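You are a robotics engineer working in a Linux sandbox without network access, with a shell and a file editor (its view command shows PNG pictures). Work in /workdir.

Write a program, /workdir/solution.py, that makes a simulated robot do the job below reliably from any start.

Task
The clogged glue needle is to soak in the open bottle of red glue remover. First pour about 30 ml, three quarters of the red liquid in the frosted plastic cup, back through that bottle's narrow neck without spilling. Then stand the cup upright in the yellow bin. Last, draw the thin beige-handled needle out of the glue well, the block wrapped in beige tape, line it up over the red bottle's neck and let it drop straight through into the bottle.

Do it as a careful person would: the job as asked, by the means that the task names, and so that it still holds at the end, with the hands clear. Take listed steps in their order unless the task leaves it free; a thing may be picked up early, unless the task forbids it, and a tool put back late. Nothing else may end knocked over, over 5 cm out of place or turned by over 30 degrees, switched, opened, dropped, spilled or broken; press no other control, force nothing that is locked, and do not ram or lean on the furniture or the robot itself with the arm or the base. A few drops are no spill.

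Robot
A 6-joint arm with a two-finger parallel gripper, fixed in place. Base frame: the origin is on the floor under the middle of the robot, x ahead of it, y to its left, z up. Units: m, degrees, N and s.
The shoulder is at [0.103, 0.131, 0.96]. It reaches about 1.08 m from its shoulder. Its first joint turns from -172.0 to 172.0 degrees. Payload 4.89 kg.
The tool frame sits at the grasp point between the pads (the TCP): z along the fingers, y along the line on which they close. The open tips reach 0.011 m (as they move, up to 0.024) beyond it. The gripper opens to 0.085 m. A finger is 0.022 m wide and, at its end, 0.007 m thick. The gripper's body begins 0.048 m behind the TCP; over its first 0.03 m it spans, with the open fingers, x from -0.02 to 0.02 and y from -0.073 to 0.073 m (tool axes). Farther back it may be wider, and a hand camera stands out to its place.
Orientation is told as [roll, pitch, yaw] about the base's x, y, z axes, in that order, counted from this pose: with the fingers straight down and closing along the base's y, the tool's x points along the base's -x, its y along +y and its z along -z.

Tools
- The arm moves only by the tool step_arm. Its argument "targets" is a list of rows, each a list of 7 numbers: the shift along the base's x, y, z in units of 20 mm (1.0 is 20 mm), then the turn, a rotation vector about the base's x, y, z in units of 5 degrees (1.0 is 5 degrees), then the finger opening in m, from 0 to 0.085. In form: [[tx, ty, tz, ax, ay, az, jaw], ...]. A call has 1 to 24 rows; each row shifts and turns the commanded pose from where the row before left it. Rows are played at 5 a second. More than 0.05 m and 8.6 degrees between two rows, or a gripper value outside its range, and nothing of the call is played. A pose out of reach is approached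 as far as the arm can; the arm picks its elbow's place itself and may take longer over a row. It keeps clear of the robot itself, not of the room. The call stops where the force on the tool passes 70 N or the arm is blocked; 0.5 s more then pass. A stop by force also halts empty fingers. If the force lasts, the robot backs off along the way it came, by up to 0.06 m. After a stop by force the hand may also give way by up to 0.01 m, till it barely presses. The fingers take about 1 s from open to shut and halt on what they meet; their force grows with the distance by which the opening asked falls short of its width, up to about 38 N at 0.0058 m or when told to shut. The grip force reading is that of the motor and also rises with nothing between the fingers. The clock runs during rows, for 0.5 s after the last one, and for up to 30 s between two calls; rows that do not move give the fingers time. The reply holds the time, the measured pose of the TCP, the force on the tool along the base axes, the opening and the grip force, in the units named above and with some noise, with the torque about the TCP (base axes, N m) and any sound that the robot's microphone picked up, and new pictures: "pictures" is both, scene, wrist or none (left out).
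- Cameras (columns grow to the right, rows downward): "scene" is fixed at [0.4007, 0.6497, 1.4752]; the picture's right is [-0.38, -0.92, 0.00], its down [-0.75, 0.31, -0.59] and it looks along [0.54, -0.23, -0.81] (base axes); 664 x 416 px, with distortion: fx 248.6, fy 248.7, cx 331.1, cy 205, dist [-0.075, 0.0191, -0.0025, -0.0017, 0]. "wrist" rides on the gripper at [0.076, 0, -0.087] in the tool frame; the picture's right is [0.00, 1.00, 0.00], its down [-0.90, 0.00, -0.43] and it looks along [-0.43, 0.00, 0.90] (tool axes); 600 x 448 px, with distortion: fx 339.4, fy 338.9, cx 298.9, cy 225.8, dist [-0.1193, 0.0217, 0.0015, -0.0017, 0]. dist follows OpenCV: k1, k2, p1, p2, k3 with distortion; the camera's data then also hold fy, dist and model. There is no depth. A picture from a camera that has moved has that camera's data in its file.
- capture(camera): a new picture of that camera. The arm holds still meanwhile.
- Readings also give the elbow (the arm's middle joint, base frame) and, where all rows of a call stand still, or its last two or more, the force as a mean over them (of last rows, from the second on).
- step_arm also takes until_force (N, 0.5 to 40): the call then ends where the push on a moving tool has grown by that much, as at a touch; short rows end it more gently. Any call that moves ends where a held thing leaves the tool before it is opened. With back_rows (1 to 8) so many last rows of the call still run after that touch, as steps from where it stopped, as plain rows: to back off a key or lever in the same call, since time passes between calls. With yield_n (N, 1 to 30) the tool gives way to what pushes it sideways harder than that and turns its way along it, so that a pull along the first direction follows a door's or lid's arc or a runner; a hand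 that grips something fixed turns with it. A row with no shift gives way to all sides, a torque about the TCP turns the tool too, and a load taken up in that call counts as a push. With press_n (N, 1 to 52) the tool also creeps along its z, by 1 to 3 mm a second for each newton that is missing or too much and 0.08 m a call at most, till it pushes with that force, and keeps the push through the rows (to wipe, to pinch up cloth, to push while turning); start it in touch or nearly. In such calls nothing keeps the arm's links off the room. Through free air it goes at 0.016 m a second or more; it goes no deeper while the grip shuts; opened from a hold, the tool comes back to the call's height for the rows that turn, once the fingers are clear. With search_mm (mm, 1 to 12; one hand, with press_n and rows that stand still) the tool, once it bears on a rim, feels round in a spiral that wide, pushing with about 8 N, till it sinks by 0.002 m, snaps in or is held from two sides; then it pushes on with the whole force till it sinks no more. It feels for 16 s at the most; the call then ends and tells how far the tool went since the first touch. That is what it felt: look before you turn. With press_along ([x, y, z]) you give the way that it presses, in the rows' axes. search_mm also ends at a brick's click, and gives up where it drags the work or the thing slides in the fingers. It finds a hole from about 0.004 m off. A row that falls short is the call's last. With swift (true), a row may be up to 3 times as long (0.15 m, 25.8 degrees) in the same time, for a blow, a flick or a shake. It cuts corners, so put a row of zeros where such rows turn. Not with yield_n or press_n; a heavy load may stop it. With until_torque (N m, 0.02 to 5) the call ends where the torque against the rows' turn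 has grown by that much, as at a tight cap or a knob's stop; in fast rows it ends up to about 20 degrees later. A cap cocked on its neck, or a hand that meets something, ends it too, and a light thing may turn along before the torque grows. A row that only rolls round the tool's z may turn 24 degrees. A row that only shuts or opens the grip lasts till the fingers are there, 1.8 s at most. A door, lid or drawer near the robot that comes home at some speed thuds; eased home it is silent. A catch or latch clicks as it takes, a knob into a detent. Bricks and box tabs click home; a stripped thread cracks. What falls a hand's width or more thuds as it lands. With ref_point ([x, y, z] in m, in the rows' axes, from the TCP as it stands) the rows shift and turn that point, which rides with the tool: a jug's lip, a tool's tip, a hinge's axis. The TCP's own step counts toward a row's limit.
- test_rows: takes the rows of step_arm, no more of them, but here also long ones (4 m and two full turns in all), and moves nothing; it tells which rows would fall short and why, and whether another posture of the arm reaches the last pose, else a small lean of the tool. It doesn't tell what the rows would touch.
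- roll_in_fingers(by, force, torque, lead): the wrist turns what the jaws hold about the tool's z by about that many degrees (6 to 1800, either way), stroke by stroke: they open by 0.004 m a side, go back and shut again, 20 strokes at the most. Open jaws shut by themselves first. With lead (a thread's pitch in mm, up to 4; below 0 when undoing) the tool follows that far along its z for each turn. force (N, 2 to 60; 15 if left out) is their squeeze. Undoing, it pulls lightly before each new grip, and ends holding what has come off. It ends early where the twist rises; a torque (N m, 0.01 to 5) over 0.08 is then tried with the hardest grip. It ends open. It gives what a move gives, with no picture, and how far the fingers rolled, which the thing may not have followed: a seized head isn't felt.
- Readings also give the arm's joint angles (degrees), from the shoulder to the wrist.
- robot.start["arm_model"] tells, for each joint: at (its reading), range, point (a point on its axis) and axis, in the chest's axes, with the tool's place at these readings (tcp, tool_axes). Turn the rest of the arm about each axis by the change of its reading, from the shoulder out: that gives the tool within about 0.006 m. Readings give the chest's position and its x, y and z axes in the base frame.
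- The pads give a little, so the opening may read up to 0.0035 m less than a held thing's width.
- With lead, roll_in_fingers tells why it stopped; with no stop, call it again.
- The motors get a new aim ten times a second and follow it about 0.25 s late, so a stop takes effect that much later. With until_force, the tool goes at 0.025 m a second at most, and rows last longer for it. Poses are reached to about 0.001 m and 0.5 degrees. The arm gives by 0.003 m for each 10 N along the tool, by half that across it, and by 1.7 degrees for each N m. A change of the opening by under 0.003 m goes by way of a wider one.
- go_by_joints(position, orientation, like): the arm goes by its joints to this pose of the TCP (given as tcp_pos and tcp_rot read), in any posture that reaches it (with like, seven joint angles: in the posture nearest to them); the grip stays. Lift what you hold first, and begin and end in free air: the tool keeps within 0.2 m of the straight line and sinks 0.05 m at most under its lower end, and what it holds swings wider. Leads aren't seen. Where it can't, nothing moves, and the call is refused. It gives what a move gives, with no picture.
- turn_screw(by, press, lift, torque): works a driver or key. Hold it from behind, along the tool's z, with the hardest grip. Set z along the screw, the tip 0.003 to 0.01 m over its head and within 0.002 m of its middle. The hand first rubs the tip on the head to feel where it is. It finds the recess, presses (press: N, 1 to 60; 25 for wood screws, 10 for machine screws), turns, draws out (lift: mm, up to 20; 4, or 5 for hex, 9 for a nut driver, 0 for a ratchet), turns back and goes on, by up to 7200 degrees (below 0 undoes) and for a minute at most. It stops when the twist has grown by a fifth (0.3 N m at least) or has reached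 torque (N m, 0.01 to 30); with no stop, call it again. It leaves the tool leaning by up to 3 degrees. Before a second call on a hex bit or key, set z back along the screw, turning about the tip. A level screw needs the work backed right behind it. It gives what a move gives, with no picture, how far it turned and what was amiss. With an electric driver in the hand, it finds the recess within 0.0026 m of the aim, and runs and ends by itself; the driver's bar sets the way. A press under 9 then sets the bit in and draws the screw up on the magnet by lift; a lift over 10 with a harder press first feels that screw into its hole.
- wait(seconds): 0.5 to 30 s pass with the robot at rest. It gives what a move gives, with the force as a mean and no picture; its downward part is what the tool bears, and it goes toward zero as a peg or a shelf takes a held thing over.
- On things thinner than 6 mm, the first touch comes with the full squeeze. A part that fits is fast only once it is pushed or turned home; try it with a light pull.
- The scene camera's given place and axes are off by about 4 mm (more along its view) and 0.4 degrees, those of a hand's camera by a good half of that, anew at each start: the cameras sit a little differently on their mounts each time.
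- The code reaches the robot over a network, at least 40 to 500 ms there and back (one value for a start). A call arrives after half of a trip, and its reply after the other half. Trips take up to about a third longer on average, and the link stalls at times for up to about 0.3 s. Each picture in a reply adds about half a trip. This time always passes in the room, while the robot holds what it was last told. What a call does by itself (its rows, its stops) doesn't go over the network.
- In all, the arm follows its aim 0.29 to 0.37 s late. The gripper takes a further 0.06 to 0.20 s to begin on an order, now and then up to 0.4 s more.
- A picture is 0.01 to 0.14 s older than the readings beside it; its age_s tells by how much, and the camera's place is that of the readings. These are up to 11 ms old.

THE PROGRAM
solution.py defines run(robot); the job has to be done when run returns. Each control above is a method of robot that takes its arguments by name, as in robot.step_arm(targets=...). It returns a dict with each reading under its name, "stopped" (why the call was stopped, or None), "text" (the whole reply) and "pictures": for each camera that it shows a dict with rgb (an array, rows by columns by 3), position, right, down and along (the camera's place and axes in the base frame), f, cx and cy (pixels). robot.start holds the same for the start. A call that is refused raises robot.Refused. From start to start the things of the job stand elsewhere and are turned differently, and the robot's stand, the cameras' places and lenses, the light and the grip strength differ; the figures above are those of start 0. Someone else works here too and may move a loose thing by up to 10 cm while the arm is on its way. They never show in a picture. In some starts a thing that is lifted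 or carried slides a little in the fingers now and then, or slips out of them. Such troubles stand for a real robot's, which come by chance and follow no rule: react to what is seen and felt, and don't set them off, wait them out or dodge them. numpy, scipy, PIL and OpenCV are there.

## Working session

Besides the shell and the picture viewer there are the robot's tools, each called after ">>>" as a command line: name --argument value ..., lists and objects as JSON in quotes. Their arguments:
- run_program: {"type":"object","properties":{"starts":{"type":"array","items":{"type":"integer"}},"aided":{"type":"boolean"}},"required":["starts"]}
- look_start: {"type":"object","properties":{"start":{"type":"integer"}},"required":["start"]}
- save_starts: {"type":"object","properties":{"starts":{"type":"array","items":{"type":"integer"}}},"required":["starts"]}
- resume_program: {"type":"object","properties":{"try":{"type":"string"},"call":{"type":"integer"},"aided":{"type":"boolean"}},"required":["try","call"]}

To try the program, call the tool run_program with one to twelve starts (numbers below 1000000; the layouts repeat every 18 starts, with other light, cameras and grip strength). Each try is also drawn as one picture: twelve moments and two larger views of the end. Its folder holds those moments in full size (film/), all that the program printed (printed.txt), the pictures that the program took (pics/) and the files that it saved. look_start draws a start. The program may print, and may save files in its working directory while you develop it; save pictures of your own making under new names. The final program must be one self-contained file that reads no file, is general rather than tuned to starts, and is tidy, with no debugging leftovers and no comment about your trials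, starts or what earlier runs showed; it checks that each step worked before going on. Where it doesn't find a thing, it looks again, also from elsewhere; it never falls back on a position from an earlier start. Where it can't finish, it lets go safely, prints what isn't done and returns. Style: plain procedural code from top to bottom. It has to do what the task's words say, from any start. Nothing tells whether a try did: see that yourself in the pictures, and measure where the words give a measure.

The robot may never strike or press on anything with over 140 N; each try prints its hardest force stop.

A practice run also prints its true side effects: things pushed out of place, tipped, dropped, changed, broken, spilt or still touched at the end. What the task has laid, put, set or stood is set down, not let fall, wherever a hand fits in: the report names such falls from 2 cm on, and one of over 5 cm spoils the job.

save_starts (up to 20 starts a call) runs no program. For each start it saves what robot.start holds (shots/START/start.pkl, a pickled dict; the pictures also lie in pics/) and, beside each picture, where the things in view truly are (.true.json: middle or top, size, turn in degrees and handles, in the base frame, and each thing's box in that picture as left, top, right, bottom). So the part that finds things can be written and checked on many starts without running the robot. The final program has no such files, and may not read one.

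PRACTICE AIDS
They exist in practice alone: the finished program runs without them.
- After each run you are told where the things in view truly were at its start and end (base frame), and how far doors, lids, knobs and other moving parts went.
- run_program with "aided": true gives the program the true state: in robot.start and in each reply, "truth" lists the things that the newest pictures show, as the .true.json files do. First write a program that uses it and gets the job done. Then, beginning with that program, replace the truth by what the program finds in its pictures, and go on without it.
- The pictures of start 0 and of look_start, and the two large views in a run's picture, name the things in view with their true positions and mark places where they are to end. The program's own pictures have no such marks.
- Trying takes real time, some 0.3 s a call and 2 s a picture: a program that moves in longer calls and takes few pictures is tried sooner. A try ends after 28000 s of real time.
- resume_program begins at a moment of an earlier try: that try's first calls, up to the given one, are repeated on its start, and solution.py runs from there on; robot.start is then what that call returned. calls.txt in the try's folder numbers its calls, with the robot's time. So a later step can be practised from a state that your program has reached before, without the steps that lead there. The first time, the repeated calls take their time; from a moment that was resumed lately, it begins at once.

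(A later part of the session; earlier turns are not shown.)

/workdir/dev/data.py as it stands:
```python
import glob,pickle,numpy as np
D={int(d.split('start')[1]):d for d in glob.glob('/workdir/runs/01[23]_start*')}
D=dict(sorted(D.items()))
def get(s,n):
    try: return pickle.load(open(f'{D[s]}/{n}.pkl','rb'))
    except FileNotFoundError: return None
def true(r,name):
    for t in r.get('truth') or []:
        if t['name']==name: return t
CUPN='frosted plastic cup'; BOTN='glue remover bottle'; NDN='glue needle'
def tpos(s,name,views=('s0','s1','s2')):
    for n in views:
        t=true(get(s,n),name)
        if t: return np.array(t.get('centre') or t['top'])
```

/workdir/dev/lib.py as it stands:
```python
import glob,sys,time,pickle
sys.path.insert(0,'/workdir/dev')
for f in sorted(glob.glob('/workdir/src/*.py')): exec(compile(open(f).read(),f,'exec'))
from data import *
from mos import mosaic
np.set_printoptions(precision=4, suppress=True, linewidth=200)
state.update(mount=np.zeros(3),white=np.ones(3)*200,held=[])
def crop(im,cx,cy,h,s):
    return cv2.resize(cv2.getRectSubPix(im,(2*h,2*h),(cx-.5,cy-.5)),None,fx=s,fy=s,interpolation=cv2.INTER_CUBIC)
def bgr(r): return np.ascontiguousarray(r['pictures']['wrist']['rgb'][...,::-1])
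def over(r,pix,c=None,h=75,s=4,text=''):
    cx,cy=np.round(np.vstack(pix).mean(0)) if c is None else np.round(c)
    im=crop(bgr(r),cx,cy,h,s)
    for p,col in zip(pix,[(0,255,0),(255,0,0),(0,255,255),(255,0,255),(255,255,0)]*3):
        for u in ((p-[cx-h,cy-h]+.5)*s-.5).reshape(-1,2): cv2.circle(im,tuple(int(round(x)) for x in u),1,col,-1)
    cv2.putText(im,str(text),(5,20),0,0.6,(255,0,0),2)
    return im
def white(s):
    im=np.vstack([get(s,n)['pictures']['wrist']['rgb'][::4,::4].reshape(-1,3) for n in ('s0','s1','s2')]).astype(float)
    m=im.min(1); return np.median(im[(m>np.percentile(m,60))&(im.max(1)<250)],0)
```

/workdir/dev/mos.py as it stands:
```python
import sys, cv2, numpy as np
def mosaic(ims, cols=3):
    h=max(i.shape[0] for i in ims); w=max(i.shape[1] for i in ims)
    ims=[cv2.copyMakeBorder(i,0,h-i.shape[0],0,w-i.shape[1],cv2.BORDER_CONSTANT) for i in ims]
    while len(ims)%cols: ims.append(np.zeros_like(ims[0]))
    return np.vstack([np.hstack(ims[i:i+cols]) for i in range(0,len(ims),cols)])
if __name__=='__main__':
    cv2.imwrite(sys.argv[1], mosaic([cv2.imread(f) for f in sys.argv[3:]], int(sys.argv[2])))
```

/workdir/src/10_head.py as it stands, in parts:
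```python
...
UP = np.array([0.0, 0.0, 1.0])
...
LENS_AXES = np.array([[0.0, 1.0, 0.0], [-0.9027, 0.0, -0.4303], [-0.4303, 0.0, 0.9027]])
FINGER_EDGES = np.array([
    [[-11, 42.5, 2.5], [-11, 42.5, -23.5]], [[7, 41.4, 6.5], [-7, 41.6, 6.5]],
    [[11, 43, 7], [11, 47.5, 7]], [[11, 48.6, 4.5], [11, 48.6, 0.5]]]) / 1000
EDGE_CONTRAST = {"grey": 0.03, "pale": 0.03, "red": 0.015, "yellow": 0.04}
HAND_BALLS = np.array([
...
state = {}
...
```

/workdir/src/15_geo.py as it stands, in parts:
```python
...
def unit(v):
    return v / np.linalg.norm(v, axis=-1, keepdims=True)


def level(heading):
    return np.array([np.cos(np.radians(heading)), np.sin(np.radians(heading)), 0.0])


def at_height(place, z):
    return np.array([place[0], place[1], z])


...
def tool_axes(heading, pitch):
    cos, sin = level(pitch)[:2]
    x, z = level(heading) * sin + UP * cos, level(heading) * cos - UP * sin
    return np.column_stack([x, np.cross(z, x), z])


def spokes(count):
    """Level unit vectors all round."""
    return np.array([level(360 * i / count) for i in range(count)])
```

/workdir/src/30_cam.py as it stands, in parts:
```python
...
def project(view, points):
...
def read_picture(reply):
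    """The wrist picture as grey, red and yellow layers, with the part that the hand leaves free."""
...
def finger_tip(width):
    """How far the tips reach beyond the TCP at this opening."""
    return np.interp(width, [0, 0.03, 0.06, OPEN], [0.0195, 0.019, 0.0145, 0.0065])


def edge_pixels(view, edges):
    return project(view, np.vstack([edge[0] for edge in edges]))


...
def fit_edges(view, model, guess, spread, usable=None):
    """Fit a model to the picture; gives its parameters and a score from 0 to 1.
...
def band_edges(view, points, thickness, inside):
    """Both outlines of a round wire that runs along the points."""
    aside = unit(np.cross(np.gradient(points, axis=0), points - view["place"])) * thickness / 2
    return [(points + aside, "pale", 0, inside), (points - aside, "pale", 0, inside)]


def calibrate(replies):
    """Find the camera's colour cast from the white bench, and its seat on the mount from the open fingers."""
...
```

View /workdir/pics/m.png

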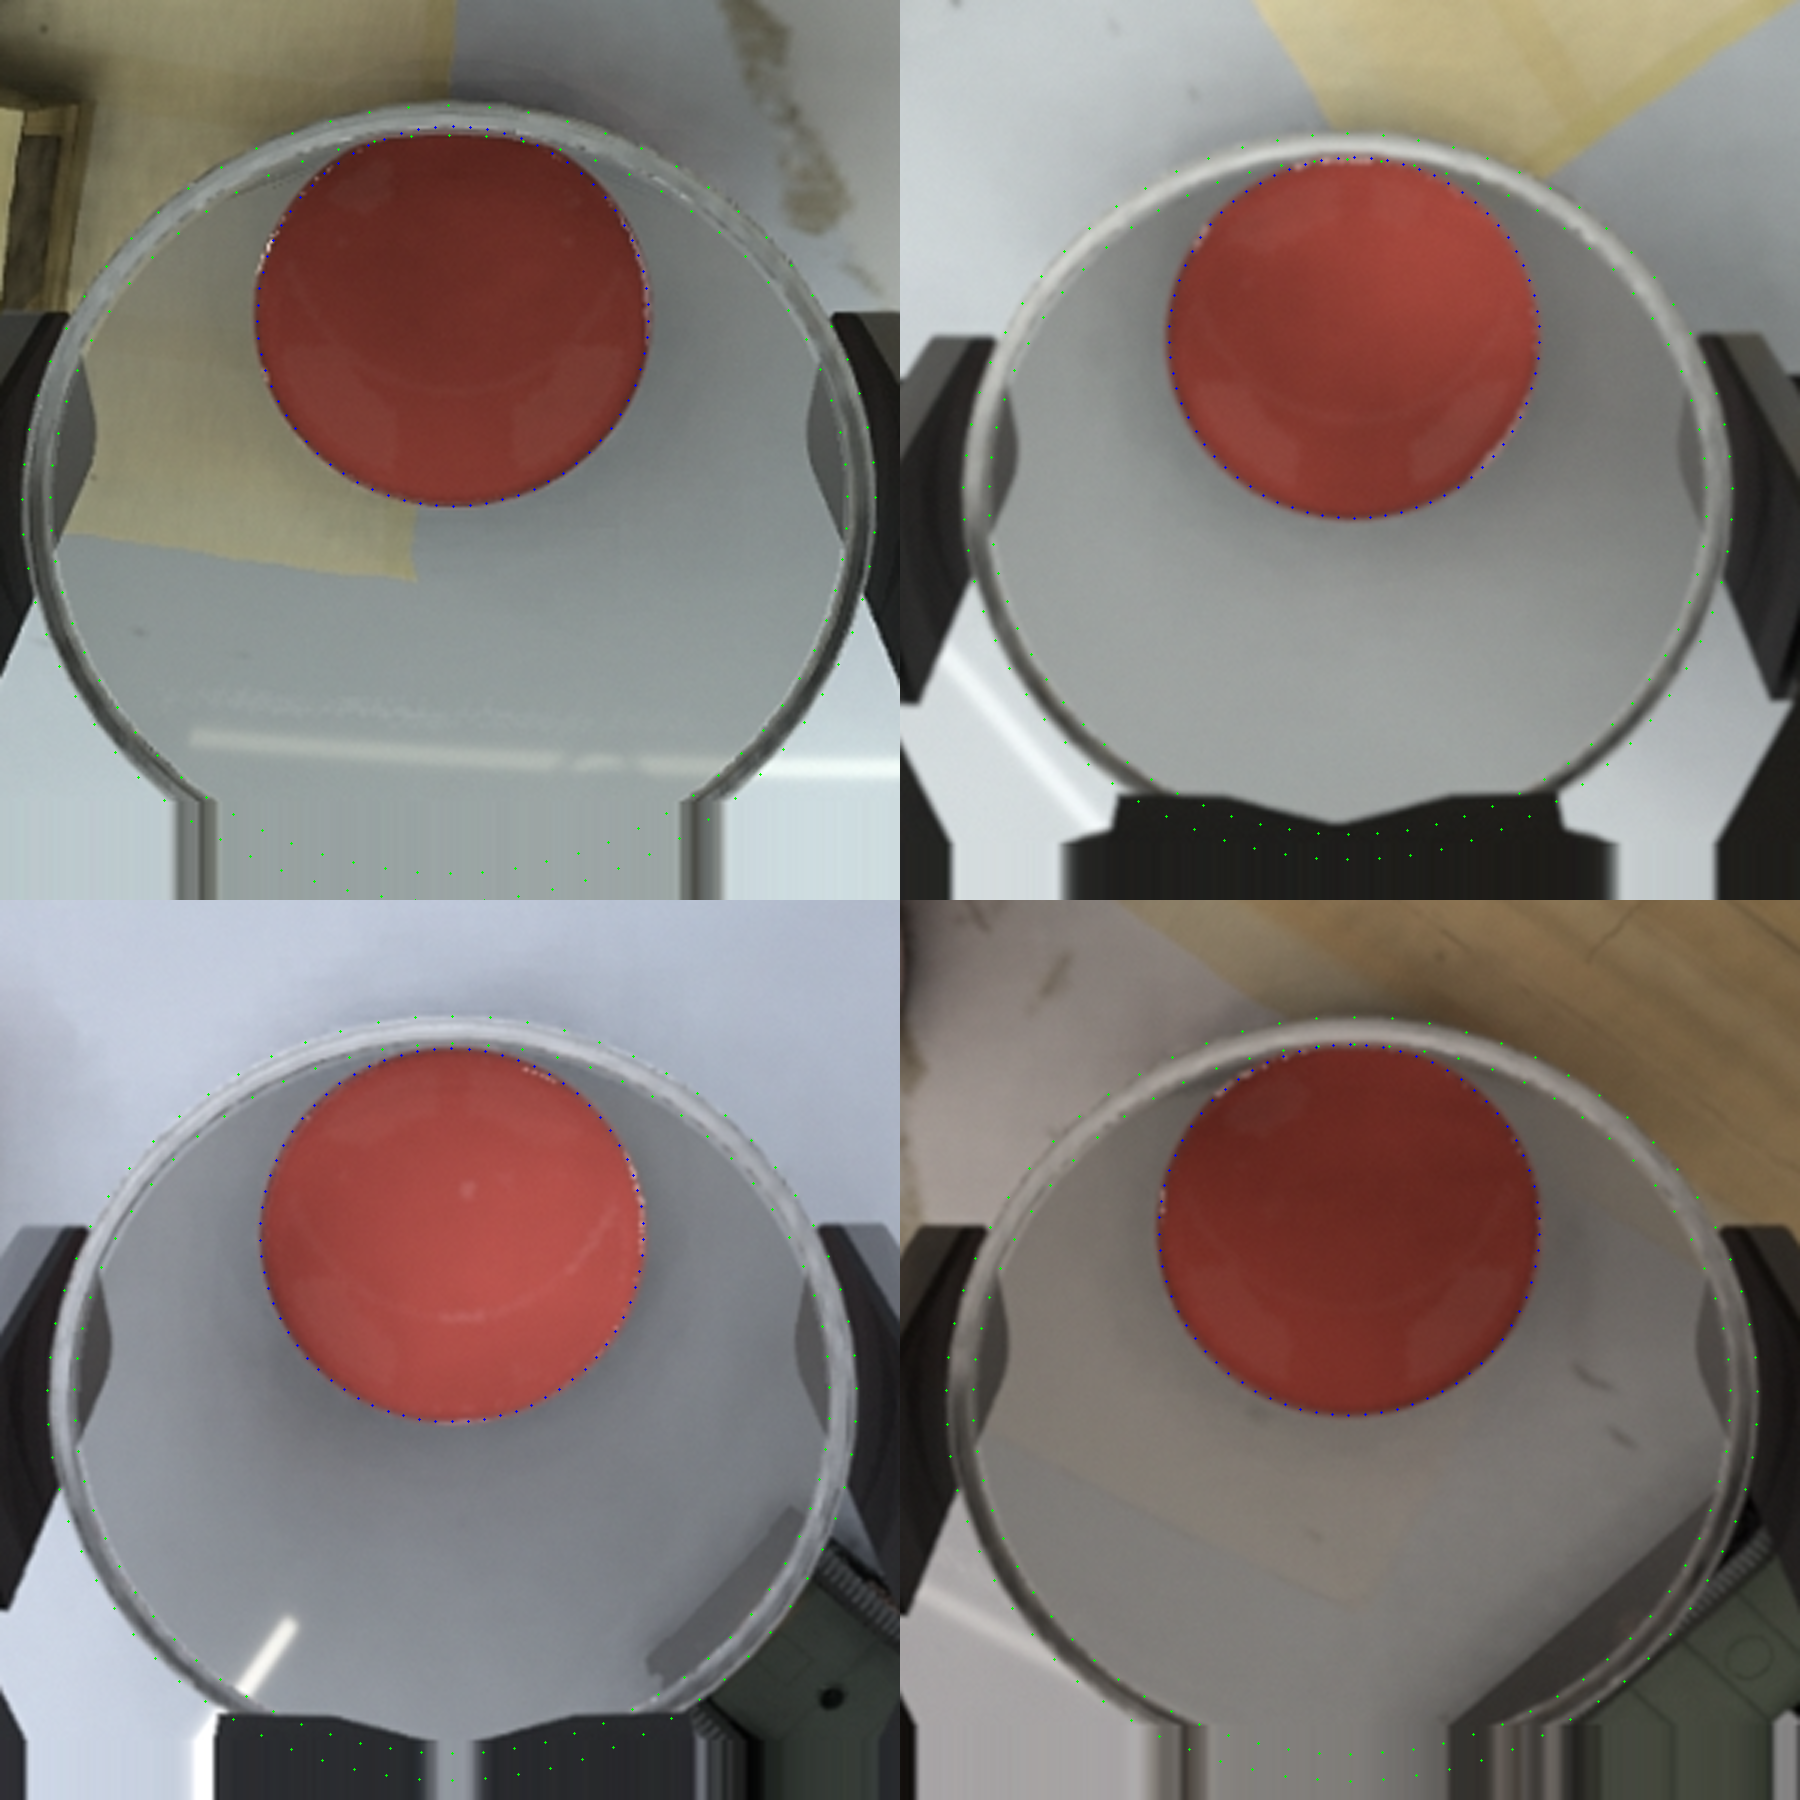

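```bash
cd /workdir; python3 - <<'E'
s=open('src/10_head.py').read()
a=s.index('FINGER_EDGES'); b=s.index('EDGE_CONTRAST')
s=s[:a]+"""FINGER_EDGES = np.array([
    [[-10.7, 42.5, 3.5], [-10.7, 42.5, -22.5]], [[7.3, 41.4, 7.5], [-6.7, 41.6, 7.5]],
    [[11.3, 43, 8], [11.3, 47.5, 8]], [[11.3, 48.6, 5.5], [11.3, 48.6, 1.5]]]) / 1000
"""+s[b:]
open('src/10_head.py','w').write(s)
s=open('src/30_cam.py').read()
s=s.replace("[0.0195, 0.019, 0.0145, 0.0065]","[0.021, 0.0205, 0.016, 0.008]")
open('src/30_cam.py','w').write(s)
E
cat >> dev/lib.py <<'E'
def setup(s):
    state.update(mount=np.zeros(3),held=[]); calibrate([get(s,n) for n in ('s0','s1','s2')])
E
cat > dev/t_hand.py <<'E'
from lib import *
ims=[];im2=[];A=[];B=[]
for s in D:
    setup(s); O=spokes(72)
    r=get(s,'l2'); v=read_picture(r); us=np.zeros_like(v['free']); us[3:-25,3:-3]=1
    def fr(x):
        R=v['tool']@tool_axes(0,x[3]).T; return v['tcp']+v['tool']@tool_axes(0,70).T@x[:3],R*[1,x[4],1]
    def m(x):
        c,R=fr(x); return band_edges(v,c+0.0364*O@R.T,x[5],c)+[(c+(0.0303*O-UP*0.0689)@R.T,'red',-1,c-R[:,2]*.069)]
    x,q=fit_edges(v,m,[0,0,.018,70,.9,.0022],[.003,.001,.003,4,.03,.0002],us)
    line=f"{s} w{v['width']*1000:.1f} {(x[:3]*1000).round(1)} {x[3]:.1f} {x[4]:.3f} {x[5]*1000:.2f} {q:.2f} | "
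    a=[v['width'],*x]
    r=get(s,'l5'); v=read_picture(r)
    arc=np.array([level(t) for t in np.linspace(110,250,30)])
    def m(x):
        c,R=fr(x); return band_edges(v,c+0.0364*O@R.T,0.0022,c)+band_edges(v,c+(x[5]*arc-UP*0.083)@R.T,x[6],c-R[:,2]*.083)
    x,q=fit_edges(v,m,[*x[:5],.028,.0015],[.003,.001,.003,4,.01,.001,.0003],us)
    c,R=fr(x); t=true(r,CUPN)
    print(line+f"w{v['width']*1000:.1f} {(x[:3]*1000).round(1)} {x[3]:.1f} {x[4]:.3f} {(x[5:]*1000).round(2)} {q:.2f} tilt {np.degrees(np.arccos(R[2,2])):.1f} {t['tilt']}",((c-R[:,2]*0.042-t['centre'])@R*1000).round(1))
    A.append(a+list(x))
    if s in (0,1,9,12): ims.append(over(r,[edge_pixels(v,m(x))],c=(300,290),h=100,s=4))
    nk=at_height(tpos(s,BOTN),0.883); away=unit((nk-v['place'])*[1,1,0]); h=np.degrees(np.arctan2(away[1],away[0]))
    far=np.array([level(h+t) for t in np.linspace(-85,85,24)]); near=-far
    def m(x):
        c=nk+x[:3]; return [(c+x[3]*far,'pale',1,c),(c-UP*0.015+0.0135*far,'pale',0,c-UP*.015),(c-UP*0.015+x[4]*near,'pale',0,c-UP*.015),(c-UP*0.015+x[4]*far,'pale',0,c-UP*.015),(c-UP*x[5]+0.0135*near,'red',1,c-UP*.015),(c-UP*x[5]+x[4]*far,'pale',-1,c-UP*.015)]
    x,q=fit_edges(v,m,[0,0,0,.011,.0107,.017],[.002]*3+[.0005,.0005,.001]); B.append(np.r_[x[:3]@away,x[:3]@np.cross(UP,away),x[2:]]*1000)
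    if s in (0,1,5,12): im2.append(over(r,[edge_pixels(v,m(x))],h=66,s=6))
A=np.array(A); print(np.median(A,0),np.polyfit(A[:,0],A[:,5],1)); print(np.mean(B,0),np.std(B,0))
cv2.imwrite('/workdir/pics/m.png',mosaic(ims,2)); cv2.imwrite('/workdir/pics/m1.png',mosaic(im2,2))
E
python3 dev/t_hand.py
```

```text
0 w65.5 [ 0.1  0.2 16.9] 69.9 0.891 2.24 0.70 | w65.5 [ 0.2  0.  15.6] 69.5 0.905 [27.61  0.88] 0.57 tilt 60.7 60 [-0.6  0.4 -0.8]
1 w65.3 [ 1.1  0.4 14.6] 70.1 0.897 1.91 0.73 | w65.3 [ 1.4 -0.1 15. ] 69.6 0.893 [28.44  0.55] 0.57 tilt 60.6 60 [-0.5  0.1 -1.2]
2 w66.5 [ 0.2  0.1 16.5] 69.4 0.907 1.87 0.74 | w66.5 [-1.1  0.2 15.8] 69.9 0.907 [27.25  1.05] 0.61 tilt 60.2 59 [-0.1 -0.6 -0.7]
3 w67.9 [ 1.1  0.  17.3] 70.3 0.921 2.37 0.75 | w67.9 [ 1.1  0.1 16.9] 70.0 0.923 [27.57  1.32] 0.60 tilt 59.9 60 [-0.  -0.3  0.2]
4 w69.0 [ 0.2  0.4 17.9] 70.0 0.943 1.70 0.74 | w69.0 [-0.2  0.2 16.7] 69.4 0.956 [27.97  0.67] 0.59 tilt 60.6 60 [-0.5 -1.  -0.7]
5 w68.1 [ 0.6 -0.1 17.2] 69.8 0.922 1.72 0.72 | w68.1 [ 0.5 -0.2 16.3] 68.9 0.930 [26.44  0.91] 0.63 tilt 60.9 60 [-0.1 -0.5 -0.1]
6 w68.6 [ 0.8  0.1 15.8] 70.3 0.947 1.98 0.75 | w68.6 [ 1.1  0.3 16.2] 70.1 0.949 [27.83  1.37] 0.56 tilt 60.0 60 [-0.8 -0.3 -0.8]
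7 w70.2 [-0.1 -0.2 17.5] 70.1 0.956 2.14 0.73 | w70.2 [-0.4 -0.  17.5] 70.6 0.955 [28.89  0.38] 0.60 tilt 59.3 59 [ 0.6 -0.1 -0.7]
8 w69.7 [ 0.3  0.2 17.9] 69.5 0.945 1.92 0.75 | w69.7 [ 0.   0.1 18. ] 70.4 0.944 [29.43  0.43] 0.62 tilt 59.8 60 [0.3 0.3 0.3]
9 w68.2 [ 0.7  0.  17.9] 69.5 0.940 1.67 0.72 | w68.0 [-0.1  0.4 27. ] 75.5 0.951 [28.2   1.32] 0.59 tilt 54.4 55 [-0.1 -0.6 -0.4]
10 w67.4 [ 0.5 -0.4 17.2] 70.1 0.925 2.00 0.73 | w66.7 [ 1.9  0.1 23.8] 74.4 0.925 [27.69  1.44] 0.56 tilt 55.7 56 [ 0.1 -0.5 -0.3]
11 w66.8 [-0.4  0.2 16.4] 70.4 0.928 1.89 0.72 | w66.8 [ 0.   0.1 16.3] 69.1 0.937 [26.54  1.3 ] 0.55 tilt 61.0 60 [-0.8 -0.7 -1. ]
12 w68.0 [-0.   0.1 15.9] 70.2 0.936 2.00 0.74 | w68.0 [ 0.4  0.  15.8] 70.0 0.942 [28.36  0.92] 0.56 tilt 59.8 60 [ 0.1  0.4 -1.2]
13 w66.1 [ 0.3  0.1 17.3] 70.5 0.921 1.94 0.73 | w66.1 [ 1.1  0.1 17.6] 70.0 0.914 [28.22  1.18] 0.63 tilt 59.9 60 [ 0.6 -0.8 -0.1]
14 w67.6 [ 1.6  0.1 17.4] 69.9 0.931 2.19 0.73 | w67.6 [ 1.   0.2 16.8] 70.5 0.940 [28.62  1.27] 0.59 tilt 59.3 60 [0.8 0.4 1.1]
15 w67.4 [ 0.7 -0.  17.3] 69.8 0.916 1.84 0.75 | w67.4 [ 0.3 -0.1 16.4] 70.0 0.919 [28.36  1.16] 0.60 tilt 59.9 60 [ 0.3  0.5 -0.1]
16 w66.8 [-0.   0.1 15.9] 70.6 0.917 1.89 0.73 | w66.8 [ 0.3  0.1 15.8] 70.0 0.919 [28.52  0.43] 0.58 tilt 60.0 60 [ 0.2  0.2 -0.2]
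17 w68.5 [ 0.5  0.3 17.5] 70.1 0.922 1.86 0.72 | w68.5 [ 0.2  0.1 16.8] 70.3 0.931 [29.03  0.55] 0.58 tilt 59.7 60 [-0.3  0.6 -1.2]
[ 0.0678  0.0004  0.0001  0.0172 70.1062  0.9238  0.0019  0.0003  0.0001  0.0165 70.0064  0.9303  0.0282  0.001 ] [11.2916  0.1621]
[-0.4695 -0.1083 -0.3748 11.3124 10.8974 17.1888] [0.5758 0.3423 0.3969 0.0757 0.2856 0.4208]
```

View /workdir/pics/m.png

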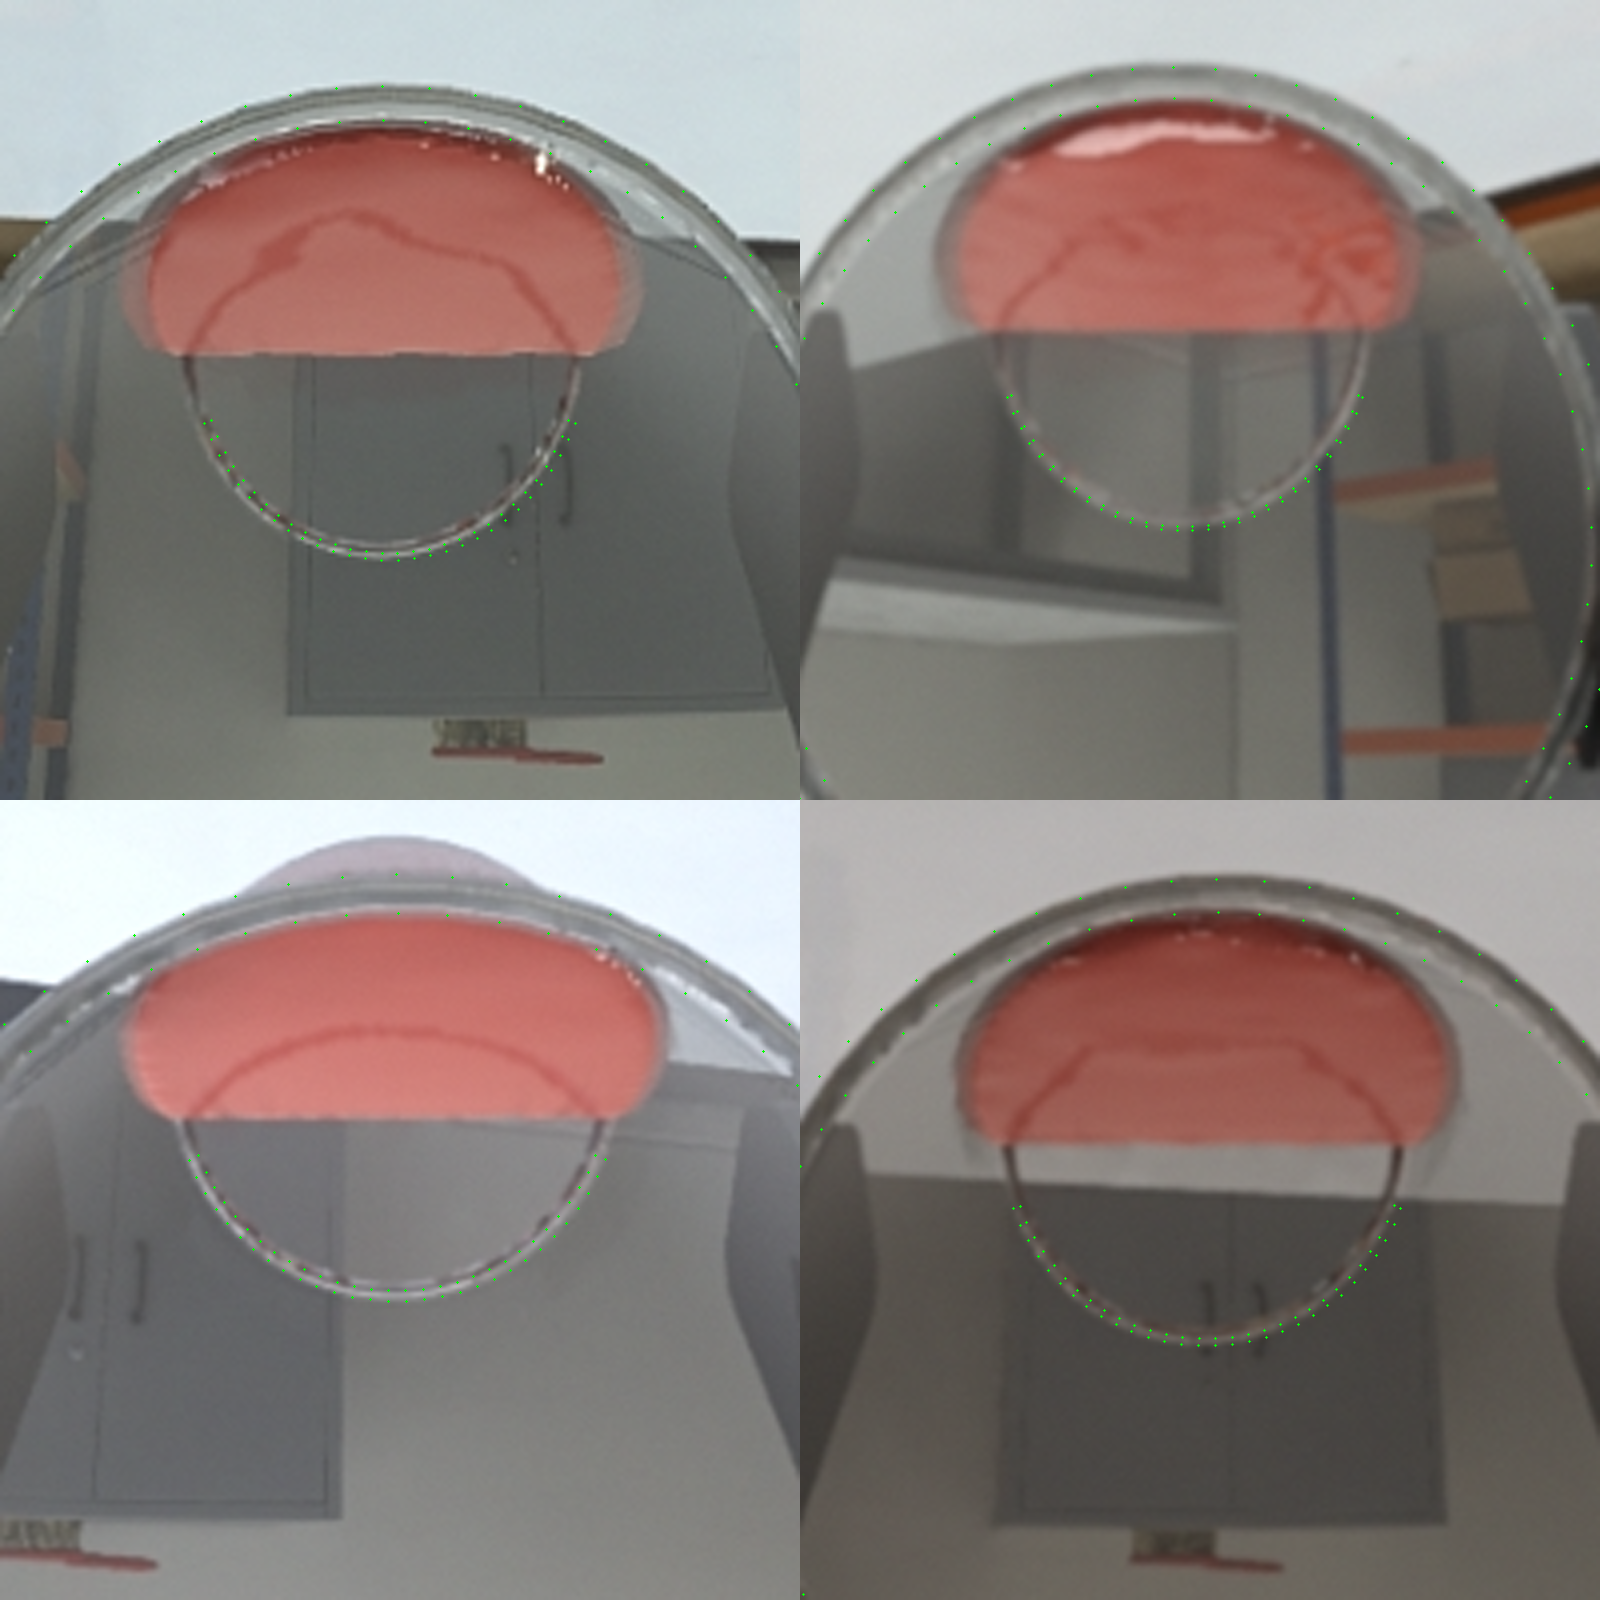

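View /workdir/pics/m1.png

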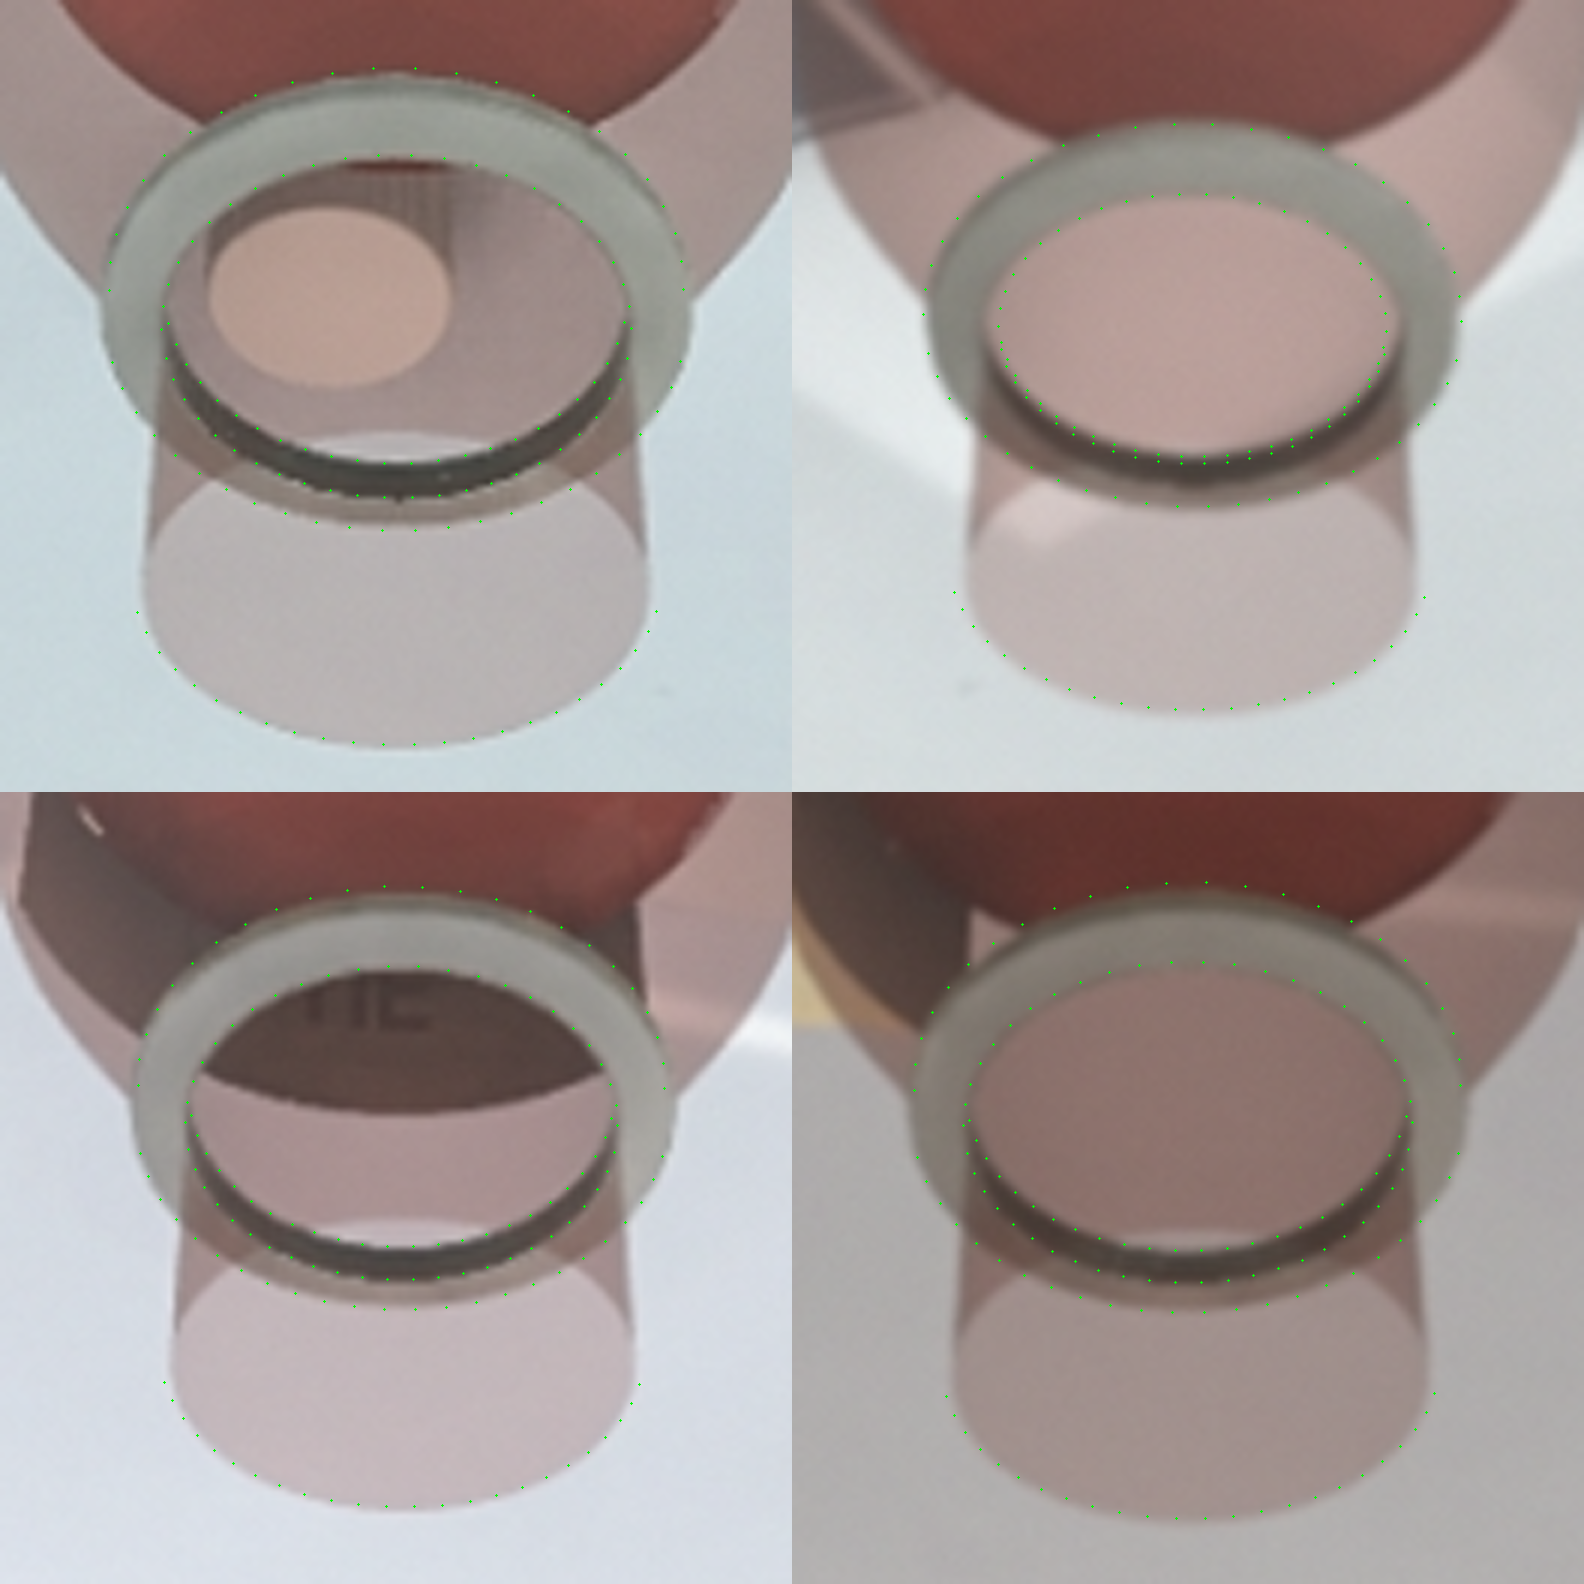

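```bash
cd /workdir; cat > dev/t_neck.py <<'E'
from lib import *
for n in ('l5','n10','n9','l4'):
  B=[]
  for s in D:
    setup(s); r=get(s,n)
    if r is None: continue
    v=read_picture(r)
    nk=at_height(tpos(s,BOTN),0.883); away=unit((nk-v['place'])*[1,1,0]); h=np.degrees(np.arctan2(away[1],away[0]))
    far=np.array([level(h+t) for t in np.linspace(-88,88,24)]); near=-far
    def m(x):
        c=nk+x[:3]; k=c-UP*x[6]; return [(c+x[3]*far,'pale',1,c),(c+x[3]*near,'pale',-1,c),(k+x[7]*far,'pale',0,k),(k+x[4]*near,'pale',0,k),(k+x[4]*far,'pale',1,k),(k-UP*x[5]+x[7]*near,'pale',0,k),(k-UP*x[5]+x[4]*far,'pale',-1,k)]
    x,q=fit_edges(v,m,[0,0,0,.011,.0108,.002,.0155,.0135],[.002]*3+[.00001,.0003,.0003,.0005,.0003]); B.append(np.r_[x[:3]@away,x[:3]@np.cross(UP,away),x[2:]]*1000)
  print(n,np.median(B,0).round(2),np.std(B,0).round(2))
ims=[]
for s,n in ((0,'n0'),(1,'n1'),(12,'n2'),(5,'n6')):
    setup(s); r=get(s,n); v=read_picture(r); im=r['pictures']['wrist']['rgb']/state['white']
    o=((im[...,0]-im[...,2])/(im[...,0]+im[...,2]+.1)).astype(np.float32)
    for L in (v['yellow'],o):
        L=cv2.GaussianBlur(L,(0,0),.8)
        T=cv2.morphologyEx(L,cv2.MORPH_TOPHAT,cv2.getStructuringElement(cv2.MORPH_ELLIPSE,(15,15)))
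        ims.append(cv2.cvtColor(np.clip(T*1000,0,255).astype(np.uint8),8))
    ims.append(bgr(r))
cv2.imwrite('/workdir/pics/m.png',mosaic([i[:340] for i in ims],3))
ims=[]
for s,n in ((0,'s0'),(7,'s0'),(8,'s0'),(13,'s0'),(9,'b3'),(5,'s0')):
    setup(s); r=get(s,n); v=read_picture(r); c=at_height(tpos(s,'reject bin'),.75); yaw=true(get(s,'s0'),'reject bin')['yaw']
    P=np.array([c+level(yaw)*a*.075+level(yaw+90)*b*.1175+UP*z for a in (-1,1) for b in np.linspace(-1,1,11) for z in (0,.125)])
    ims.append(over(r,[project(v,P)],h=150 if n=='s0' else 200,s=2 if n=='s0' else 1.5,text=(s,yaw)))
cv2.imwrite('/workdir/pics/m1.png',mosaic(ims,3))
E
python3 dev/t_neck.py
```

```text
l5 [ 0.61 -0.1  -0.43 11.   11.09  2.23 15.78 13.56] [0.74 0.34 0.25 0.   0.1  0.06 0.11 0.06]
n10 [ 1.62 -0.12 -1.35 11.   11.23  2.27 16.29 12.27] [0.71 0.38 0.49 0.01 0.12 0.15 0.28 0.48]
n9 [ 0.98 -0.16 -0.88 11.   10.98  2.31 15.7  13.23] [0.64 0.39 0.58 0.   0.11 0.12 0.28 0.45]
l4 [ 0.46 -0.18 -0.53 11.   11.02  2.38 15.65 13.64] [0.69 0.39 0.37 0.   0.09 0.17 0.23 0.07]
```

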